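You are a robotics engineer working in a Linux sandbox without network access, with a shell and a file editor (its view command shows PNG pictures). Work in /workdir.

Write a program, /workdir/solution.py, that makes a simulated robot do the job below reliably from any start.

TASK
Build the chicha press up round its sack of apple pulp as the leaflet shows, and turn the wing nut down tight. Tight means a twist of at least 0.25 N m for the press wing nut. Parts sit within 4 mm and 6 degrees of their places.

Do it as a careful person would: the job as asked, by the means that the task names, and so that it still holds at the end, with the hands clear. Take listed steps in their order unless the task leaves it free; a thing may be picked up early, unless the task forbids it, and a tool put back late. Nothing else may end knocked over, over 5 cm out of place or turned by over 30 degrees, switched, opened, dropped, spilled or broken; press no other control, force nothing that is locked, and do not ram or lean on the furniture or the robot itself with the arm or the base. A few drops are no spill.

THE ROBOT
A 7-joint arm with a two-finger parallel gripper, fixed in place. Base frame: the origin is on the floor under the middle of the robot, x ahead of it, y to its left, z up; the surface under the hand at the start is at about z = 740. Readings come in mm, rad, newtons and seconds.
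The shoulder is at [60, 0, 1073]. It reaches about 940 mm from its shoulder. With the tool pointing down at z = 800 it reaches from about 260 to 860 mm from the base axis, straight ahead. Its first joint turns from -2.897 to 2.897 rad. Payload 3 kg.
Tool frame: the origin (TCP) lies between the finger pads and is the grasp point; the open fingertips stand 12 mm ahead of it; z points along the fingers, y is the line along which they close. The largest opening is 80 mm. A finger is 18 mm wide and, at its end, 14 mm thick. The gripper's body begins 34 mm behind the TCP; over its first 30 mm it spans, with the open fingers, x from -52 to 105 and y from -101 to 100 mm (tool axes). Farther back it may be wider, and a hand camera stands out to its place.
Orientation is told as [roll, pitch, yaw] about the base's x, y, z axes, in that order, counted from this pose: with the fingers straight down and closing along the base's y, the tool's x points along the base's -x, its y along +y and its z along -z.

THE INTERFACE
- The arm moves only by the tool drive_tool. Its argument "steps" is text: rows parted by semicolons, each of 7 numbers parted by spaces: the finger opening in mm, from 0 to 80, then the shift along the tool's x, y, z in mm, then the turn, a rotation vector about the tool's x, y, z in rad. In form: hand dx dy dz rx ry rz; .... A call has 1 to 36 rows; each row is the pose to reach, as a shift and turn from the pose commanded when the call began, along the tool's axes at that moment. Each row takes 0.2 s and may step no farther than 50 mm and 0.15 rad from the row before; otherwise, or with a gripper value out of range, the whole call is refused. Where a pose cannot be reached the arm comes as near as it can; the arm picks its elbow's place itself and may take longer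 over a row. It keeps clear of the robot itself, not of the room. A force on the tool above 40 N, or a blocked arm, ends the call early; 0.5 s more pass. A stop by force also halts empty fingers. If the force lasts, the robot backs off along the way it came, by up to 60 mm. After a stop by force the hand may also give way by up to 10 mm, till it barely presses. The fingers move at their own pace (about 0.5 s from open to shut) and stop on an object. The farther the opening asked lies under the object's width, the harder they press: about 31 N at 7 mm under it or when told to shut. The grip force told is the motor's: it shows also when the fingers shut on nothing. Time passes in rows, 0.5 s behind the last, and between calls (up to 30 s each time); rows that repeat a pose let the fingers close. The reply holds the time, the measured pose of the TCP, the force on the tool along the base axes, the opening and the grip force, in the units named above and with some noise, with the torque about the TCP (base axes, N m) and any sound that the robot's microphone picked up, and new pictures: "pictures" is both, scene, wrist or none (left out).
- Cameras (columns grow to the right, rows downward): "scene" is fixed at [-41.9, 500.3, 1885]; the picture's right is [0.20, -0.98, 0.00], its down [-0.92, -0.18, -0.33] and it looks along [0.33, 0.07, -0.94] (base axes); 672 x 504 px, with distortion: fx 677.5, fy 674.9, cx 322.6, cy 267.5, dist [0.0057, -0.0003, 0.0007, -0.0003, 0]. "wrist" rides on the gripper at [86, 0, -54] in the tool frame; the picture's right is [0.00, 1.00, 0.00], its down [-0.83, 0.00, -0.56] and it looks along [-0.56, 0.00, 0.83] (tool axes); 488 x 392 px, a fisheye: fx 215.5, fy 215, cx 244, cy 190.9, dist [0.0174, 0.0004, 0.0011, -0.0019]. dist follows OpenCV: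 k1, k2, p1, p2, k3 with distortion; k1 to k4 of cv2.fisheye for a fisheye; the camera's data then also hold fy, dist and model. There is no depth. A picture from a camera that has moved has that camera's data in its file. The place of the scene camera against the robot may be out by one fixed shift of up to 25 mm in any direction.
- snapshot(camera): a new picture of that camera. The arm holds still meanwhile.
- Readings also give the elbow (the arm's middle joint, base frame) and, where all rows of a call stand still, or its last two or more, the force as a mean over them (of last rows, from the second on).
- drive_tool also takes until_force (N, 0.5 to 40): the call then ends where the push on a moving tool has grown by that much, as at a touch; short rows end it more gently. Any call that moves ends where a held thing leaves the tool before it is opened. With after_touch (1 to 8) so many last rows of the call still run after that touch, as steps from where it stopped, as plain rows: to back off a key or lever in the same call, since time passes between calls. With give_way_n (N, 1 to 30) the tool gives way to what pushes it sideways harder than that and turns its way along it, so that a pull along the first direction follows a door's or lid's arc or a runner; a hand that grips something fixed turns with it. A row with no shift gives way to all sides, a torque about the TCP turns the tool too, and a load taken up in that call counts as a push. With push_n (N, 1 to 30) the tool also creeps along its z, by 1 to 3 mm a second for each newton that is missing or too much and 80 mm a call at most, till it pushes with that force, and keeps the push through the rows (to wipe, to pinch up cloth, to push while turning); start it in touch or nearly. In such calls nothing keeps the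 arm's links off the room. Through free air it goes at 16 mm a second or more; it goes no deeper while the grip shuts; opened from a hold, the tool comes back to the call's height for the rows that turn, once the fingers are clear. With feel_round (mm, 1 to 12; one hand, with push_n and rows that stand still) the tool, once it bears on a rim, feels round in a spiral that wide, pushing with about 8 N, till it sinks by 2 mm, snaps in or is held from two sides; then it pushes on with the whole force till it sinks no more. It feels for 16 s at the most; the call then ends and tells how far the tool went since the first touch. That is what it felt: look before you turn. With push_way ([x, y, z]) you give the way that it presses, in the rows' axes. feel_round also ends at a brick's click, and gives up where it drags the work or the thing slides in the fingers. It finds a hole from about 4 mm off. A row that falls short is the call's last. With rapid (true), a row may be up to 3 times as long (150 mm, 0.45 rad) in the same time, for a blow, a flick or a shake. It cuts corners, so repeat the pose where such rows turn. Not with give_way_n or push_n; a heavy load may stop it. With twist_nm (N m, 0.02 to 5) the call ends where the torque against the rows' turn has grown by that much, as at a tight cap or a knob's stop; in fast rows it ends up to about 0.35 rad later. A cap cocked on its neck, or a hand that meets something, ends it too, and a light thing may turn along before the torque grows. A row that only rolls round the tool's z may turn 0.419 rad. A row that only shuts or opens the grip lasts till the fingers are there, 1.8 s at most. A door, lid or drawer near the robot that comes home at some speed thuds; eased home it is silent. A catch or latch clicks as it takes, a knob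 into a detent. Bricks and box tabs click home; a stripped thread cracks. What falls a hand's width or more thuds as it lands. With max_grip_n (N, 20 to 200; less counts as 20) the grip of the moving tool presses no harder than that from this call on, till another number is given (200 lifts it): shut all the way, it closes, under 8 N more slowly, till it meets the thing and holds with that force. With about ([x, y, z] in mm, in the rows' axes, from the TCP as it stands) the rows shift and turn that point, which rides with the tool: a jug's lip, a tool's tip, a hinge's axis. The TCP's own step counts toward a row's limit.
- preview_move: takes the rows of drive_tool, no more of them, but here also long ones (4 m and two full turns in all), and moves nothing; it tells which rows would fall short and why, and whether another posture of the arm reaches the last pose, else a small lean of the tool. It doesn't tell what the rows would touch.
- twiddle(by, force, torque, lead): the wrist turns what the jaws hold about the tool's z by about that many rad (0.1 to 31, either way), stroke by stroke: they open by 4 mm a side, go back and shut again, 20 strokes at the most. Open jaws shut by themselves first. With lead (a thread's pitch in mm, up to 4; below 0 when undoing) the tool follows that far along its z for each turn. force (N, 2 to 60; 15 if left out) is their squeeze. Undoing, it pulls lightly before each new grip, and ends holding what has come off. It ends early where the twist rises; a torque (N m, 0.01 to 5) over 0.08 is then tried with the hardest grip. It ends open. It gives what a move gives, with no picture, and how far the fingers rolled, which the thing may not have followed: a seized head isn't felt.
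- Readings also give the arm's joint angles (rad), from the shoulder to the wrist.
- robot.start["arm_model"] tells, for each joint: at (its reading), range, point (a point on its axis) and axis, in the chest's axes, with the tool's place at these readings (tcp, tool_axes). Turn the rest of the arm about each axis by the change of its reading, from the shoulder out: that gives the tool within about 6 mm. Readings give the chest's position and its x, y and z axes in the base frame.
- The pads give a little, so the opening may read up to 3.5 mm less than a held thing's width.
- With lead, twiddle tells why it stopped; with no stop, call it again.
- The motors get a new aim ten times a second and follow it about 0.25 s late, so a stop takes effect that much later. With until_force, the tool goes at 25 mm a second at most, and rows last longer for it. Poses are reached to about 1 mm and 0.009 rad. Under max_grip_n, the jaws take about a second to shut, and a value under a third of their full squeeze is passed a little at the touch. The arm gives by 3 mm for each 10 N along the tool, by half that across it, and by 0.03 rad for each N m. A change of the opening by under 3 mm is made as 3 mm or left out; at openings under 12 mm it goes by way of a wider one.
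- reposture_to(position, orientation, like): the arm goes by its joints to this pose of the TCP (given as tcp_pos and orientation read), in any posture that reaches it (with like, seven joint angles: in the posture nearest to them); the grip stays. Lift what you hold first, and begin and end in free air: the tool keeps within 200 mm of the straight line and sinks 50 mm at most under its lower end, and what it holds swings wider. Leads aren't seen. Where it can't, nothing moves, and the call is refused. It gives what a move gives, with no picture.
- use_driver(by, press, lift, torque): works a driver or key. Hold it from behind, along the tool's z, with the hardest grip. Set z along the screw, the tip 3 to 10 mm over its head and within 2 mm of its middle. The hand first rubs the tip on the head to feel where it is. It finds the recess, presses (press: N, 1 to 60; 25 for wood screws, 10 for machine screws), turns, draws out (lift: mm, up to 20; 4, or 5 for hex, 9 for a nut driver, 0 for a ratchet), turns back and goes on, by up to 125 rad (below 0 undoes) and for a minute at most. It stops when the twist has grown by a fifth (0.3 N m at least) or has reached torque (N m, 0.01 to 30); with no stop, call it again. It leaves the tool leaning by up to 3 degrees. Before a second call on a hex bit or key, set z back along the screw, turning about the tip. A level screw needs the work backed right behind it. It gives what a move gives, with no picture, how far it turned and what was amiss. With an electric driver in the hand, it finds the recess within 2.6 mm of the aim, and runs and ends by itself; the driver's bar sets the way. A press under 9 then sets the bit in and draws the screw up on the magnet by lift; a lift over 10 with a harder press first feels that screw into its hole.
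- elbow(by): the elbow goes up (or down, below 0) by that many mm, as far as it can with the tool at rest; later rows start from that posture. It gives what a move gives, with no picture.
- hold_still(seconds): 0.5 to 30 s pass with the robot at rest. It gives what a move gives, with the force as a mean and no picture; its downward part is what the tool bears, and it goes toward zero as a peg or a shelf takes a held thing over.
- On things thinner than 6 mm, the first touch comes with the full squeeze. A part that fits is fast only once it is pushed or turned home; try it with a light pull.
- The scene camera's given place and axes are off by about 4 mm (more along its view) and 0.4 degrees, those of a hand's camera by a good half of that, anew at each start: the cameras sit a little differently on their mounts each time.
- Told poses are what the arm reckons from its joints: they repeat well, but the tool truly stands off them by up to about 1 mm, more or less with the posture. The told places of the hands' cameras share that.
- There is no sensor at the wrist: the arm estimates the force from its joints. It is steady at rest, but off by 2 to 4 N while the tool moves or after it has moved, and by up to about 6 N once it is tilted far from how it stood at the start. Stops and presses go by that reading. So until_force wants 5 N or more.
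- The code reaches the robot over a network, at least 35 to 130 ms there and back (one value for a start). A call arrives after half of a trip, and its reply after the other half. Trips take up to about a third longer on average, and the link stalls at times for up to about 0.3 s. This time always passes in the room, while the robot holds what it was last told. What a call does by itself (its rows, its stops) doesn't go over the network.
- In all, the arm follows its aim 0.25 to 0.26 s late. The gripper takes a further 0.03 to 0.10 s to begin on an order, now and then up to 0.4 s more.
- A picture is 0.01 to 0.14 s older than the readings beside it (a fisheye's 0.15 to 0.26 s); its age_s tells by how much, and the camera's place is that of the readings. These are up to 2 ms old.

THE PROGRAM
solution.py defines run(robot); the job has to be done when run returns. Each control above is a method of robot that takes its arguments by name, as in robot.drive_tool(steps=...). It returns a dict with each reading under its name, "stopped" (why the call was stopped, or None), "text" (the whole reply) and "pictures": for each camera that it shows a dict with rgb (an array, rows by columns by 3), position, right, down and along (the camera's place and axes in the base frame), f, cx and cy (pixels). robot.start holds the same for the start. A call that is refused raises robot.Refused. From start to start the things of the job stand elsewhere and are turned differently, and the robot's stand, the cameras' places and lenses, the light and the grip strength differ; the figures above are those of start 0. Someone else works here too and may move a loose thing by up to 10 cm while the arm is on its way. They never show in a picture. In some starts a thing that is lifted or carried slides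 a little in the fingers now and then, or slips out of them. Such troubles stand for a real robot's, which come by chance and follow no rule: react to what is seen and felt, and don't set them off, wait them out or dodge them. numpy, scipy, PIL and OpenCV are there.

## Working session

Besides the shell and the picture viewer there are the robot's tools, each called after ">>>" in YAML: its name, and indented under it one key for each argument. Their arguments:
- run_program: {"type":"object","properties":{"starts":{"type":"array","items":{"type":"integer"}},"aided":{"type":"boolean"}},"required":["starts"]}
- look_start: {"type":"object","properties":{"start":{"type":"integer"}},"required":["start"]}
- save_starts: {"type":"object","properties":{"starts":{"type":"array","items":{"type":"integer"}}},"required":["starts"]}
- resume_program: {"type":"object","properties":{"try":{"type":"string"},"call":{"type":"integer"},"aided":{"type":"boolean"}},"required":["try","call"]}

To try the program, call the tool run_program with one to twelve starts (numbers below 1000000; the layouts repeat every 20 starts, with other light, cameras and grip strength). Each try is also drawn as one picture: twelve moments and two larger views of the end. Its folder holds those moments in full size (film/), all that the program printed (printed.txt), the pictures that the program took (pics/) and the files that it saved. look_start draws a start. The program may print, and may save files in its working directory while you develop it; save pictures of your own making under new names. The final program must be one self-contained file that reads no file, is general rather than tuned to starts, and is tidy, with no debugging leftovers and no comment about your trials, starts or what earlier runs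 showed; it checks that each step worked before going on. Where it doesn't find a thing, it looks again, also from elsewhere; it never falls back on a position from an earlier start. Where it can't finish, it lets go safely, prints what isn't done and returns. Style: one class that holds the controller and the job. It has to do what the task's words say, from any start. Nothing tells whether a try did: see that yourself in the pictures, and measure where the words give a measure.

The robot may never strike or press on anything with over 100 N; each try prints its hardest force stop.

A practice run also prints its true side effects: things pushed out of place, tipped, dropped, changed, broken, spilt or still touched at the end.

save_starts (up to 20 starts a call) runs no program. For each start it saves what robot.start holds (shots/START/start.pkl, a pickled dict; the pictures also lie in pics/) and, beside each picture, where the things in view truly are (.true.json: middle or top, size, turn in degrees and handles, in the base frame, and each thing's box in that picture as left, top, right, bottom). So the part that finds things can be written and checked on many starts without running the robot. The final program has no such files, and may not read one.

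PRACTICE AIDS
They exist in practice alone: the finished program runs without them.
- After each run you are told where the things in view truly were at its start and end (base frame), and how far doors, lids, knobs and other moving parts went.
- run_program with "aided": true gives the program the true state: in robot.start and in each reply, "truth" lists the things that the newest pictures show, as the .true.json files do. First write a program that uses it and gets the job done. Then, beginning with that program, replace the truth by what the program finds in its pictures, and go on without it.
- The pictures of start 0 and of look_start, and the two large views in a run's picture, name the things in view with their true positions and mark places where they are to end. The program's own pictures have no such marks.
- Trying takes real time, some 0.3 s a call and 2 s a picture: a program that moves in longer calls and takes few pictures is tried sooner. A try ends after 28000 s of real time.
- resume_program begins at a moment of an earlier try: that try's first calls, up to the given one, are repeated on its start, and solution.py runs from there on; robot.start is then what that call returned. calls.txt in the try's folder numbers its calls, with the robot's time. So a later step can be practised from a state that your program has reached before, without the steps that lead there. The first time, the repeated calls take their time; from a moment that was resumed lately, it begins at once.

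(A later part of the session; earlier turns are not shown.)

```bash
cd /workdir && cat src/50_job.py
```

```text
    # ------------------------------------------------------------------ handling parts

    def track(self, part, views):
        """Refits a part that is about to be taken."""
        before = part.pose
        self.fit(part, views, FLAT if self.lies_flat(part) else FREE / 2, (5, 3, 2, 1.5))
        if self.rating(part, views[-1:]) < 0.3 or np.linalg.norm(part.pose[1] - before[1]) > 6:
            self.forget(part)
            raise Trouble(f'the {part.kind} is not where it was')

    def pick(self, plan):
        part, grip, views = plan.part, compose(inverse(plan.start.part), plan.start.tool), []
        part.pose = plan.start.part
        self.travel(self.above(plan.start.tool, 80), plan.start.opening)
        for rise in (28, 0):
            views.append(self.look())
            self.track(part, views)
            goal = self.above(compose(part.pose, grip), rise)
            touched = self.drive([goal, goal], 5, until_force=7)
            if touched and (rise or np.linalg.norm(self.tool[1] - goal[1]) > 2.5):
                raise Trouble(f'the fingers met something on their way to the {part.kind}')
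        if not touched:
            self.settle(goal)
        self.grip(part, inverse(plan.grasp.pose), plan.grasp.width)
        aside = self.way_out(goal)
        self.carry([shifted(self.above(goal, rise), aside) for rise in ((4, 28, 50) if aside.any() else (28, 50))], 14)
        self.check_hold()

    def way_out(self, pose):
        """The shift that draws the held part out from under whatever is over it."""
        cloud = self.cloud()

        def gap(shift):
            return min(self.free_gap(shifted(self.above(pose, rise), shift), cloud) for rise in range(4, 80, 8))
        if gap(0 * X) > -1.5:
            return 0 * X
        shifts = [0 * X] + [length * turn(k * np.pi / 4 * Z) @ X for length in (15, 30, 45) for k in range(8)]
        return max(shifts, key=lambda shift: min(gap(shift), 3) - 0.03 * np.linalg.norm(shift))

    def grip(self, part, pose, width):
        """Shuts the fingers on a part that has this pose in the tool's frame."""
        before = self.asked
        self.set_opening(0)
        if not -5 < self.opening - width < 4:
            self.set_opening(before)
            raise Trouble(f'the fingers did not close on the {part.kind}')
        self.held = Record(part=part, pose=pose, width=width)

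    def let_go(self, opening, rise=50):
        self.held = None
        self.set_opening(opening)
        self.drive([self.above(self.tool, 28), self.above(self.tool, rise)], 14)

    def carry(self, poses, pace, **limits):
        if self.drive(poses, pace, **limits):
            raise Trouble(f'the {self.held.part.kind} did not get through ({self.reply["stopped"]})')

    def still_holds(self):
        return self.opening > self.held.width - 6

    def check_hold(self):
        """Finds how the held part sits in the fingers."""
        if not self.still_holds():
            raise Trouble(f'the {self.held.part.kind} slipped out of the fingers')
        part, views = self.held.part, [self.look()]
        starts, tries = [part.pose, part.pose, *self.swung_poses(part, views)], []
        for k, pose in enumerate(starts):
            part.pose = pose
            self.fit(part, views, IN_HAND, (14, 10, 7, 5, 3, 2, 1.5) if k == 1 else (4, 3, 2, 1.5), self.tool)
            match = self.match(part, views)
            edges = match.edges - (0, 0.05, 0.17)[min(k, 2)] * max(1, np.sqrt(20 / (match.amount + 1)))
            tries.append((edges + 0.2 * match.colour, -k, edges, part.pose))
        edges, part.pose = max(tries)[2:]
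        if edges < 0.33:
            self.hunt(part, views, IN_HAND * (2, 1, 2, 1, 3, 1), self.tool)
        self.held.pose = compose(inverse(self.tool), part.pose)

    def swung_poses(self, part, views):
        """The likeliest poses of a held part that has slid down and swung round between the pads."""
        (_, closing, along), pads = self.tool[0].T, self.tool[1] + 6 * self.tool[0][:, 2]
        down = unit(closing[2] * closing - Z + 0.01 * along)
        poses = [compose((turn(angle * closing), pads), shifted(part.pose, slide * down - pads))
                 for angle in np.linspace(-1.3, 1.3, 53) for slide in (0, 3, 6, 9)]
        scores = self.rate_poses(part.kind, *map(np.array, zip(*poses)), views, 150)
        return [poses[k] for k in np.argsort(-scores)[:4]]

    def tool_for(self, place, end, offset, rise, aside=0):
        """The tool's pose that has the held part so far out from its place, and so far above it."""
        return compose(shifted(end.part, offset * np.array(place.outward) + rise * Z + aside), inverse(self.held.pose))

    def insert(self, place, end):
        """Brings the held part down into a place, feeling round for the way in where it sticks."""
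        part, way = self.held.part, np.array(place.way)
        loose = self.cloud([thing for thing in self.things if thing.place or thing is self.press])
        while way[0, 1] < 125 and len(way) > 2 and self.free_gap(self.tool_for(place, end, *way[0]), loose) < 12:
            way[:-1, 1] += 20
        self.travel(self.tool_for(place, end, *way[0]))
        self.check_hold()
        if len(way) > 1:
            self.carry([self.tool_for(place, end, *step) for step in (*way, way[-1])], 5, until_force=8)
            self.check_hold()
        offset, start = way[-1]
        for aside in [0, *(turn(k * 2.4 * Z) @ place.outward * (1.2 + 0.25 * k) for k in range(8))]:
            self.settle(self.tool_for(place, end, offset, start, aside))
            self.drive([self.tool_for(place, end, offset, end.drop or -4, aside)] * 2, 2.5, until_force=7)
            rise = part.pose[1][2] - end.part[1][2]
            if rise < place.leeway:
                return
            start = rise + 3
            self.carry([shifted(self.tool, 3 * Z)], 5)
            self.check_hold()
        raise Trouble(f'the {part.kind} sticks {rise:.0f} mm above its place')

    def put(self, place):
        """Puts the held part in a place; tells whether its hold allowed that."""
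        end = self.stance_with_held(place)
        if end is None:
            return False
        part = self.held.part
        self.insert(place, end)
        if place is self.places[-1]:
            self.turn_nut()
        else:
            part.pose = end.part
        self.let_go(end.opening)
        if place.tilted:
            self.find_again(part)
        return True

    def find_again(self, part, shift=0):
        """Takes the hand off a part that has been set moving, and sees how it has come to rest."""
        self.back_off()
        self.forget(part)
        self.inspect(self.middle(part) + shift, 150)

    def set_aside(self, place):
        """Sets the held part down in the open."""
        part = self.held.part
        if not any(map(self.put, itertools.chain(self.parkings(part, place), self.tippings(part)))):
            raise Trouble(f'there is no way to set the {part.kind} down')

    def shove(self, plan):
        """Pushes a part that the fingers can't get round out into the open."""
        self.nooks.append(self.middle(plan.part))
        self.travel(self.above(plan.start, 80), 0)
        self.track(plan.part, [self.look()])
        if self.drive([self.above(plan.start, 28), plan.start], 5, until_force=7):
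            raise Trouble(f'the fingers met something beside the {plan.part.kind}')
        if self.drive([plan.end], 5, until_force=10):
            self.mishaps.append(plan.start)
        self.drive([shifted(self.tool, -6 * unit(plan.shift))], 5)
        self.find_again(plan.part, plan.shift)

    def back_off(self):
        self.drive([self.above(self.tool, 28), self.above(self.tool, np.clip(TABLE + LOOKOUT - self.tool[1][2], 28, 110))], 14)

    # ------------------------------------------------------------------ checking seats

    def seat_of(self, part, place):
        """The pose in which a part would sit in a place, turned most like it is now."""
        axes, origin = place.poses[0]
        options = axes @ self.grasps[part.kind][1]
        axes = options[(options * part.pose[0]).sum((1, 2)).argmax()]
        if part.kind in ('hoop', 'washer', 'nut'):
            axes = turn((heading(part.pose[0][:, 0]) - heading(axes[:, 0])) * Z) @ axes
        return axes, origin

    def misfit(self, part, place):
        """How far a part is from its seat in a place, as a share of the 4 mm and 6 degrees that are allowed."""
        axes, origin = self.seat_of(part, place)
        play = PLAY.get(part.kind, 1)
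        error = (self.middle(part) - axes @ part.shape.middle - origin) / (play, play, 1.25)
        return max(np.linalg.norm(error) / 4, np.linalg.norm(turn_vector(part.pose[0] @ axes.T)) / np.radians(6))

    def shows(self, part, views):
        return self.exposure(part, views) > 0.17

    def seems_seated(self, part, views, tolerance):
        seat = part.pose
        self.fit(part, views, FREE / 2, (5, 3, 2, 1.5))
        seated = self.match(part, views).edges > 0.33 and self.misfit(part, part.place) < tolerance
        part.pose = seat
        return seated

    def is_pinned(self, part):
        """Whether a part is hidden, and kept in its place, by one that came later."""
        cover = dict(stave='hoop', plate='washer').get(part.kind)
        return any(other.kind == cover and self.from_press(other.pose[1]) < 25 for other in self.things)

    def placed_parts(self, views):
        """The parts on the press that these views can tell about."""
        return [part for part in self.things if part.place and not self.is_pinned(part) and self.shows(part, views)]

    def unseated(self, views, tolerance):
        return [part for part in self.placed_parts(views) if not self.seems_seated(part, views, tolerance)]

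    def press_views(self):
        return self.circle(self.press.pose[1] + SACK_TOP * Z, 5, 255)

    def examine(self, places, views):
        """Looks on the press for the parts that are missing, first in these places."""
        guesses = [self.thing(place.kind, place.poses[0]) for place in places if self.missing(place.kind)]
        for part in guesses:
            part.score = self.hunt(part, views, FREE)
            if part.score > 0.33 and self.place_of(part) and self.is_real(part, views):
                self.things.append(part)
        for _, kind in itertools.product(range(2), self.grasps):
            self.search(kind, views, self.press.pose[1], 140, [None], guesses)
        for part in filter(self.place_of, self.loose_parts()):
            part.place = self.place_of(part)
            part.pose = self.seat_of(part, part.place)

    def place_of(self, part):
        return next((place for place in self.open_places() if place.kind == part.kind and self.misfit(part, place) < 0.8), None)

    def survey_press(self):
        """Settles by close views which parts sit in their places and what else lies on the press; centres the former."""
        views = self.press_views()
        for part in self.loose_parts():
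            if self.from_press(self.middle(part)) < 100:
                self.forget(part)
        self.examine(self.open_places()[:1], views)
        for part in self.unseated(views, 0.8):
            self.forget(part)
            self.examine([part.place], views)
        for beyond in (1, 2, 3):
            if self.strays() or not sum(self.centre(part, views, beyond) for part in self.placed_parts(views)):
                break
            views = self.press_views()

    def check_seats(self, newest):
        """Makes sure that the newest part, and those of its kind before it, sit where they were put."""
        views, count = [self.look()], len(self.open_places())
        shown = [part for part in self.placed_parts(views) if part.kind == newest.kind]
        if (newest.kind in PLAY or not any(part is newest for part in shown)
                or not all(self.seems_seated(part, views, 0.65) for part in shown)):
            self.survey_press()
        if len(self.open_places()) > count:
            raise Trouble(f'a {self.open_places()[0].kind} does not sit in its place')

    def centre(self, part, views, beyond):
        """Moves a part to the middle of the play that its place leaves it; tells whether that was needed."""
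        if part.kind not in PLAY:
            return False
        seat, middle = part.pose, self.middle(part)
        self.fit(part, views, FLAT / 3, (7, 5, 3, 2, 1.5))
        error = self.middle(part) - middle
        needed = np.linalg.norm(error) > 2.1 or np.linalg.norm(turn_vector(part.pose[0] @ seat[0].T)) > 0.06
        with contextlib.suppress(Trouble):
            if needed and part.kind == 'hoop':
                self.nudge_hoop(part, unit(error), np.linalg.norm(error) + beyond)
            elif needed:
                self.shift_home(part)
        part.pose = seat
        return needed

    def nudge_hoop(self, hoop, out, distance):
        """Pushes the hoop's wall inward with the back of a finger."""
        point, cloud = hoop.pose[1] + (77.5 + 14.5 + 40) * out + (5 + TIP) * Z, self.cloud()
        starts = [(turn((heading(out) + side) * Z) @ DOWN, point + 8 * out) for side in (-np.pi / 2, np.pi / 2)]
        costs = [self.posture(*start).strain + self.tightness(start, 80, cloud) for start in starts]
        if np.isfinite(min(costs)):
            start = starts[np.argmin(costs)]
            self.travel(self.above(start, 40), 80)
            if not self.drive([start, start], 5, until_force=7):
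                self.drive([(start[0], point - distance * out)] * 2, 2, until_force=12)
            self.drive([start, self.above(start, 40)], 10)

    def shift_home(self, part):
        """Grips a part that sits a little off its place, and moves it there."""
        plan = next(self.plans(part, [part.place]), None)
        if plan is None:
            return
        start, part.pose = plan.start.tool, plan.start.part
        home = compose(self.seat_of(part, part.place), plan.grasp.pose)
        self.travel(self.above(start, 50), plan.start.opening)
        try:
            if not self.drive([self.above(start, 28), start, start], 5, until_force=7):
                self.settle(start)
                self.grip(part, inverse(plan.grasp.pose), plan.grasp.width)
                self.drive([shifted(start, 1.5 * Z), shifted(home, 1.5 * Z), home, home], 2, until_force=10)
        finally:
            self.let_go(plan.start.opening)

    # ------------------------------------------------------------------ the wing nut

    def spin_round(self, angle, step, **limits):
        """Turns the tool clockwise round the spindle, so far in each row; tells whether it was stopped."""
        axes, arm = self.tool[0], (self.tool[1] - self.press.pose[1]) * (1, 1, 0)
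        angles = np.linspace(0, angle, int(np.ceil(abs(angle) / step)) + 1)[1:37]
        return self.send([np.r_[(turn(-a * Z) @ arm - arm) @ axes, -a * axes[2]] for a in angles], **limits)

    def turn_nut(self):
        """Turns the held nut, with a light push, as far as the wrist goes; tells whether it met resistance."""
        return self.spin_round(max(self.roll_range[1] - 1.05 - self.joints[6], 0.5), 0.12, push_n=6, twist_nm=0.3)

    def find_wings(self, nut):
        """Finds how the nut is turned and how high it sits; tells by how much that turn is not the expected one."""
        views, expected = [self.look()], heading(nut.pose[0][:, 0])
        origin = np.r_[self.press.pose[1][:2], nut.pose[1][2]]
        tries = []
        for angle in expected + np.linspace(-np.pi / 2, np.pi / 2, 49):
            nut.pose = turn(angle * Z), origin
            tries.append((self.rating(nut, views), angle))
        nut.pose = turn(max(tries)[1] * Z), origin
        self.fit(nut, views, np.array([0, 0, 2, 0, 0, 0.2]))
        if self.match(nut, views).edges < 0.3:
            raise Trouble('the wing nut does not show on the spindle')
        return abs(wrap(heading(nut.pose[0][:, 0]) - expected))

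    def straddle(self, nut, opening, lead):
        """Lowers the fingers on both sides of the hub, turned so far toward the wings, with the wrist wound back."""
        azimuth = heading(nut.pose[1] - self.shoulder)
        pose = turn((azimuth + (heading(nut.pose[0][:, 0]) - lead - azimuth) % np.pi) * Z) @ DOWN, nut.pose[1] + 18 * Z
        self.travel(shifted(pose, 30 * Z), opening)
        if self.drive([pose, pose], 6, until_force=7):
            raise Trouble('the fingers met the wings of the nut')
        self.settle(pose)

    def run_down(self, nut):
        """Gives the nut a stroke by its hub, which slips in the fingers before it can be overdone."""
        self.straddle(nut, 50, 0)
        self.grip(nut, compose(inverse(self.tool), nut.pose), 36)
        resisted = self.turn_nut()
        self.let_go(50, 36)
        return resisted

    def push_wings(self, nut):
        """Pushes the wings round with open fingers, in small steps; tells whether the nut took the full twist."""
        self.straddle(nut, 70, 0.95)
        idle, twists = self.reply['wrist_torque'][2], [0.0, 0.0]
        while min(twists[-2:]) < TWIST and len(twists) < 40 and self.joints[6] < self.roll_range[1] - 0.5:
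            self.spin_round(0.04, 0.02)
            twists.append(self.reply['wrist_torque'][2] - idle)
        self.spin_round(-0.15, 0.04)
        self.let_go(70, 36)
        return min(twists[-2:]) >= TWIST

    def tighten(self, nut):
        """Runs the nut down till its strokes stall on the washer, and then turns it tight."""
        stalls, resisted = 0, False
        for _ in range(40):
            try:
                stalls = stalls + 1 if self.find_wings(nut) > 0.3 or resisted else 0
                if stalls and nut.pose[1][2] < TABLE + WASHER_TOP + min(3 + 1.5 * stalls, 7.5):
                    if self.push_wings(nut):
                        return
                    self.find_wings(nut)
                resisted = self.run_down(nut)
            except Trouble as trouble:
                print(f'Trying again: {trouble}.')
                self.let_go(max(self.asked, 50))
                self.travel(self.vantage(nut.pose[1], self.random.uniform(-1, 2.5), 270))
        raise Failure('the wing nut does not get tight')

    # ------------------------------------------------------------------ the job

    def open_places(self):
        return [place for place in self.places if not any(thing.place is place for thing in self.things)]

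    def look_for(self, kind):
        """Searches table and press for what is missing of a kind: once, or from ever new sides if there is no other."""
        for _ in range(1 if self.loose_parts(kind) else 4):
            if self.missing(kind):
                self.take_stock(self.tour(self.random.uniform(-1.5, 1.5)))
            if self.missing(kind):
                self.survey_press()
        if self.missing(kind) and not self.loose_parts(kind):
            raise Failure(f'a {kind} is nowhere to be found')

    def strays(self):
        """The loose parts that lie on the press and in the way."""
        return [part for part in self.loose_parts() if (self.from_press(self.points_on(part)) < 78).any()]

    def candidates(self, place):
        """The parts to move next: those in the way on the press, else those of the place's kind."""
        def rank(part):
            return not self.stands(part), self.from_press(self.middle(part))
        parts = sorted(self.loose_parts(place.kind), key=rank)
        return self.strays() or [part for part in parts if not self.lying_on(part)] or [
            other for part in parts for other in self.lying_on(part)]

    def neighbours(self, parts):
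        """The other loose parts near these, the nearest first."""
        def distance(other):
            return min(np.linalg.norm(self.middle(other) - self.middle(part)) for part in parts)
        return sorted((other for other in self.loose_parts() if 0 < distance(other) < 170), key=distance)

    def attempt(self, place):
        """Brings a part to a place, or at least to where it is easier to take."""
        self.rest_arm()
        self.look_for(place.kind)
        if place not in self.open_places()[:1]:
            return
        parts = self.candidates(place)
        plan = next(self.moves(parts, place), None)
        if plan is None:
            shove = next(filter(None, (self.plan_shove(part, place) for part in parts)), None)
            if shove:
                return self.shove(shove)
            plan = next(self.moves(self.neighbours(parts), place), None)
        if plan is None:
            raise Trouble(f'the {parts[0].kind} can be neither taken nor pushed free')
        self.pick(plan)
        if not self.put(plan.place):
            self.set_aside(place)
        elif plan.place is place:
            plan.part.place = place
            self.check_seats(plan.part)

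    def recover(self, place):
        """After a mishap, gets the hand free and empty, and takes stock again."""
        point = np.r_[self.tool[1][:2], TABLE + 30]
        self.mishaps.append(self.tool)
        if self.held and not self.still_holds():
            self.forget(self.held.part)
            self.held = None
        self.back_off()
        if self.held:
            self.set_aside(place)
        self.rest_arm()
        if self.from_press(point) < 170:
            self.survey_press()
        self.inspect(point, 220)

    def rest_arm(self):
        """Brings the elbow back up, high above the table, where it has drifted aside."""
        joints = self.posture(*self.tool).joints
        if abs((self.reply['elbow'] - self.shoulder) @ turn(joints[0] * Z) @ Y) < 60:
            return
        self.travel(self.vantage(self.tool[1], np.clip(self.to_polar(self.tool, self.joints[6])[5], -1.5, 3)))
        with contextlib.suppress(self.robot.Refused):
            self.note(self.robot.reposture_to(position=self.reply['tcp_pos'], orientation=self.reply['orientation'],
                                              like=self.posture(*self.tool).joints.tolist()))

    def assemble(self):
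        """Fills the places in their order, whatever comes in between, till the nut is on its thread; gives the nut."""
        upset = False
        while self.places[-1] in self.open_places():
            place = self.open_places()[0]
            if place.tries == 25:
                raise Failure(f'a {place.kind} could not be put in its place')
            place.limit = AWKWARD + (0 if place.kind == 'nut' else 2 * place.tries)
            place.tries += 1
            try:
                (self.recover if upset else self.attempt)(place)
                upset = False
            except (Trouble, self.robot.Refused) as trouble:
                print(f'Trying again: {trouble}.')
                upset = True
        return next(part for part in self.things if part.place is self.places[-1])

    def withdraw(self):
        """Sets down what is still held, and takes the hand clear."""
        if self.held and self.still_holds():
            with contextlib.suppress(Trouble):
                self.back_off()
                self.set_aside(self.open_places()[0])
        if self.held:
            self.drive([shifted(self.tool, (TABLE - self.tool[1][2]) * Z)], 5, until_force=7)
            self.let_go(self.opening + 10)
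        if self.tool[1][2] < TABLE + LOOKOUT - 5:
            self.back_off()

    def build(self):
        try:
            views = self.locate_press() + self.tour(0.5)
            self.calibrate(views)
            self.take_stock(views)
            self.places = self.lay_out()
            self.tighten(self.assemble())
        except (Failure, Trouble, self.robot.Refused) as trouble:
            left = ', '.join(place.kind for place in self.open_places()) if self.places else 'all'
            print(f'Giving up: {trouble}.\nNot done: the wing nut is not tight. Parts not in place: {left or "none"}.')
        else:
            amiss = {thing.kind for thing in self.open_places() + self.unseated(self.press_views(), 1)} - {'nut'}
            print('The wing nut is tight.', f'Not in place: {", ".join(amiss)}.' if amiss else 'All parts are in place.')
        self.withdraw()


def run(robot):
    PressBuilder(robot).build()
```

```bash
cd /workdir && cat dev_log.py dev_truth.py dev_a.py && cat lg.sh && cat t47.py
```

```text
import pickle as _pk, time as _time, traceback as _tb, os as _os
np.set_printoptions(precision=1, suppress=True, linewidth=200)
_LOG = open('log.txt', 'w')
_N = [0]
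def L(*a): print(*a, file=_LOG, flush=True)
def _deg(R): return np.degrees(turn_vector(R))
def _wrap(name, before=None, after=None):
    f = getattr(PressBuilder, name)
    def g(self, *a, **k):
        st = before(self, *a, **k) if before else None
        try: r = f(self, *a, **k)
        except Trouble as e:
            L('  !!', name, e, '| call', _N[0]); raise
        if after: after(self, st, r, *a, **k)
        return r
    setattr(PressBuilder, name, g)
class _Count:
    def __init__(s, r): s.r = r; s.start = r.start; s.Refused = r.Refused; s.truth = {}
    def __getattr__(s, n):
        def f(**k):
            _N[0] += 1
            x = getattr(s.r, n)(**k)
            if x.get('truth') is not None: s.truth = x['truth']
            t = x.get('text', '')
            snd = [l for l in t.split('\n') if 'sound' in l.lower() or 'heard' in l.lower()]
            if x.get('stopped') or snd: L('     call', _N[0], n, str(x.get('stopped'))[:70], snd, 'F', x.get('contact_force'))
            return x
        return f
def _true(self, part):
    T = getattr(self.robot, 'truth', None)
    if not T: return ''
    T = T.get('things', []) if isinstance(T, dict) else T
    m = self.middle(part); c = [t for t in T if np.linalg.norm(np.array(t['centre']) - m) < 25]
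    return ' true ' + str([(t['name'][-5:], np.array(t['centre']) - m, t['yaw'], t['tilt']) for t in c])
def _dump(self, name):
    _pk.dump(dict(things=[(t.kind, t.pose, bool(t.place), t.score) for t in self.things], mount=self.mount, white=self.white, lens=self.lens,
                  shoulder=self.shoulder, roll_range=self.roll_range, seen=self.seen_on_table, call=_N[0], v=2), open(name, 'wb'))
def _stock(self): return ' '.join('%s:%d' % (k, self.missing(k)) for k in STOCK if self.missing(k)) + ' | low ' + str([(t.kind, round(float(t.score), 2), self.middle(t).round()) for t in self.loose_parts() if t.score < .6 or not self.lies_flat(t)])
_wrap('calibrate', None, lambda s, st, r, v: L('press', s.press.pose[1], round(np.degrees(heading(s.press.pose[0][:, 0])), 1), 'mount', s.mount[:3], 'call', _N[0]))
_wrap('take_stock', None, lambda s, st, r, *a, **k: L('scanned, missing', _stock(s), 'call', _N[0], 'cpu %.0f' % _time.process_time()))
_wrap('inspect', lambda s, p, *a, **k: L(' inspect', p, 'before: missing', _stock(s)), lambda s, st, r, *a, **k: L('   -> missing', _stock(s), 'call', _N[0]))
_wrap('look', None, lambda s, st, r: setattr(s, '_view', r))
def _tilt(p): return round(np.degrees(np.arccos(min(1, -p[0][2, 2]))))
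_wrap('pick', lambda s, p: (_dump(s, 'state_%04d.pkl' % _N[0]), L('PICK', p.part.kind, s.middle(p.part), 'tip %d' % np.degrees(np.arccos(p.end.part[0][2, 2].clip(-1, 1))) if p.place.tilted else '' if p.place in s.places else 'park', 'cost %.1f w%d open %d tilt %d/%d drop %.0f' % (p.cost, p.grasp.width, p.start.opening, _tilt(p.start.tool), _tilt(p.end.tool), p.end.drop), 'call', _N[0], 't', s.reply['time'], 'cpu %.0f' % _time.process_time())),
      lambda s, st, r, p: L('   held at', s.opening, 'joints', s.joints))
_wrap('track', lambda s, p, v: p.pose, lambda s, st, r, p, v: L('   track', p.pose[1] - st[1], _deg(p.pose[0] @ st[0].T), 'rate %.2f' % s.rating(p, v[-1:]), _true(s, p)))
_wrap('check_hold', lambda s: s.held.pose, lambda s, st, r: L('   hold', compose(s.held.pose, inverse(st))[1], _deg(s.held.pose[0] @ st[0].T), 'rate %.2f' % s.rating(s.held.part, [s._view]), 'call', _N[0], _true(s, s.held.part)))
_wrap('set_opening', lambda s, w: L('   open', w, 'at', s.tool[1], 'F', s.reply['contact_force'], 'call', _N[0]) if w else None)
_wrap('put', lambda s, p: s.held.part, lambda s, st, r, p: L('   put', r, 'call', _N[0], _true(s, st)))
_wrap('check_seats', lambda s, p: _N[0], lambda s, st, r, p: L('   seated, calls', _N[0] - st, _true(s, p)))
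_wrap('shove', lambda s, p: (_dump(s, 'state_%04d.pkl' % _N[0]), L('SHOVE', p.part.kind, s.middle(p.part), p.shift, 'tilt', _tilt(p.start), 'cost %.1f' % p.cost, 'call', _N[0], 'cpu %.0f' % _time.process_time())))
_wrap('recover', lambda s, p: L('RECOVER held', bool(s.held), s.opening, 'at', s.tool[1], 'call', _N[0]))
_wrap('set_aside', lambda s, p: L('  set aside', 'call', _N[0]))
_wrap('travel', None, lambda s, st, r, g, *a: L('   (posture)', s.joints - s.posture(*s.tool).joints, _N[0]) if abs(s.joints - s.posture(*s.tool).joints).max() > 0.6 else None)
_wrap('rest_arm', lambda s: _N[0], lambda s, st, r: L('   rested', s.joints, _N[0] - st) if _N[0] > st else None)
_seems = PressBuilder.seems_seated
def _seat(self, part, views, tol):
    pose, mid = part.pose, self.middle(part); fit = self.fit; out = []
    def spy(t, v, *a, **k):
        fit(t, v, *a, **k); out[:] = self.middle(t) - mid, _deg(t.pose[0] @ pose[0].T), 'edges %.2f' % self.match(t, v).edges
    self.fit = spy
    try: r = _seems(self, part, views, tol)
    finally: del self.fit
    if not r or len(views) > 1 or part is getattr(self, '_last', None): L('   seat fit', part.kind, r, *out, _true(self, part) if len(views) > 1 else '')
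    return r
PressBuilder.seems_seated = _seat
_wrap('check_seats', lambda s, p: setattr(s, '_last', p))
def _show(s, tag): L('  nut', tag, 'call', _N[0], 't', s.reply['time'], 'z %.1f' % (s.tool[1][2] - TABLE), 'yaw %.3f' % heading(-s.tool[0][:, 0]), 'q7 %.2f' % s.joints[6], 'F', s.reply['contact_force'], 'T', s.reply['wrist_torque'], 'w', s.opening)
_wrap('spin_round', None, lambda s, st, r, a, *b, **k: _show(s, 'spin %.2f %s' % (a, r)))
_wrap('find_wings', lambda s, n: n.pose, lambda s, st, r, n: L('  wings off %.2f z %.1f -> %.1f yaw %.3f' % (r, st[1][2] - TABLE, n.pose[1][2] - TABLE, heading(n.pose[0][:, 0]))))
_wrap('tighten', lambda s, n: _dump(s, 'state_%04d.pkl' % _N[0]), lambda s, st, r, n: L('TIGHT', _N[0], s.reply['time']))
_wrap('push_wings', lambda s, n: _dump(s, 'state_%04d.pkl' % _N[0]))
def _resume(robot, path):
    d = _pk.load(open(path, 'rb'))
    b = object.__new__(PressBuilder); b.robot = robot; b.shapes, b.grasps = shapes(), grasps(); b.held = None; b.random = np.random.default_rng(0)
    b.mount, b.white, b.lens, b.shoulder, b.roll_range, b.seen_on_table = d['mount'], d['white'], d['lens'], d['shoulder'], d['roll_range'], d['seen']
    b.things = []
    for k, p, pl, sc in d['things']:
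        if k == 'washer' and not d.get('v'): p = p[0], p[1] + 6 * p[0][:, 2]
        t = b.thing(k, p); t.place, t.score, t.doubtful = pl, sc, False; b.things.append(t)
        if k == 'press': b.press = t
    b.places = b.lay_out(); b.mishaps = []; b.nooks = []
    for t in b.things:
        t.place = min((q for q in b.places if q.kind == t.kind), key=lambda q: b.misfit(t, q)) if t.place else None
    _N[0] = d['call']
    b.asked = 80.0; b.note(robot.hold_still(seconds=0.5)); b.asked = min(b.opening, 80.0)
    return b
_wrap('way_out', None, lambda s, st, r, p: L('   way out', r) if r.any() else None)
_fit0 = PressBuilder.fit
def _centre(self, part, views, beyond, f=PressBuilder.centre):
    mid = self.middle(part); R = part.pose[0]
    def spy(t, v, *a, **k):
        _fit0(self, t, v, *a, **k); L('   centre', t.kind, beyond, 'off', self.middle(t) - mid, '%.1f deg' % _deg(t.pose[0] @ R.T)[2], 'call', _N[0], _true(self, t))
    self.fit = spy
    try: return f(self, part, views, beyond)
    finally: del self.fit
PressBuilder.centre = _centre
_wrap('shift_home', lambda s, p: L('   SHIFT', p.kind, _N[0]), lambda s, st, r, p: L('   shifted', _N[0]))
_wrap('nudge_hoop', lambda s, p, *a: L('   NUDGE', _N[0]), lambda s, st, r, *a: L('   nudged', _N[0]))
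_wrap('survey_press', lambda s: L(' survey press', _N[0]), lambda s, st, r: (_dump(s, 'exam_%04d.pkl' % _N[0]), L('   -> press: open', len(s.open_places()), 'missing', _stock(s), 'call', _N[0])))
_wrap('examine', None, lambda s, st, r, Q, v: L('   examine', [(q.kind, s.places.index(q), q not in s.open_places()) for q in Q], _N[0]))

_rng = np.random.default_rng()
_TRUTH = {}
_wrap('look', None, lambda s, st, r: (_TRUTH.__setitem__(_N[0], (s.robot.truth, s.opening)), _N[0] % 5 or _pk.dump(_TRUTH, open('truth.pkl', 'wb'))))
_NAMES = dict(stave='stave', block='block', plate='plate', hoop='hoop', washer='washer', nut='nut')
def _strangers(b, kind):
    out = []
    for call in sorted(_TRUTH)[-4:]:
        T = _TRUTH[call][0]; T = T.get('things', []) if isinstance(T, dict) else T
        for t in T:
            c = np.array(t['centre'], float)
            if t['name'].endswith(kind) and not any(np.linalg.norm(b.middle(x) - c) < 12 for x in b.things if x.kind == kind) and not any(np.linalg.norm(o[0] - c) < 5 for o in out):
                out.append((c, 'press frame', (c - b.press.pose[1]) @ b.press.pose[0], t['yaw'], t['tilt']))
    return out
_wrap('inspect', None, lambda s, st, r, *a, **k: [L('   UNKNOWN', k, x) for k in _NAMES for x in _strangers(s, k)])

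_wrap('recover', lambda s, p: _dump(s, 'rec_%04d.pkl' % _N[0]))
_wrap('withdraw', lambda s: _pk.dump(_TRUTH, open('truth.pkl', 'wb')))
_wrap('survey_press', None, lambda s, st, r: [L('   UNKNOWN', k, x) for k in _NAMES for x in _strangers(s, k)])

def run(robot):
    try:
        b = PressBuilder(_Count(robot)); b.build(); _dump(b, 'end_%04d.pkl' % _N[0]); L('END', _N[0], b.reply['time'], 'cpu %.0f' % _time.process_time())
    except Exception:
        L(_tb.format_exc())
grep -n "" runs/$1/log.txt | grep -v "seat fit [a-z]* True\|track \[\|posture\|hold \[\|held at\|   open \|nut spin\|wings off\|examine\|as much as was ask\|rested" | cut -c1-${2:-200}
from off import *
seed=int(sys.argv[1])
for i in map(int,sys.argv[2:]):
    b=scene(i); rg=np.random.default_rng(seed*100+i); t=time.time(); out=[]
    b.shoulder=b.shoulder+np.r_[rg.normal(size=2)*3,0]
    for x in b.loose_parts():
        m=b.middle(x); x.pose=compose((turn(rg.normal()*.015*Z),m+np.r_[rg.normal(size=2)*1.0,0]),shifted(x.pose,-m))
    for pl in b.places: ladder(b,pl,out)
    print(i,'%.0fs'%(time.time()-t),' '.join(out),flush=True)
```

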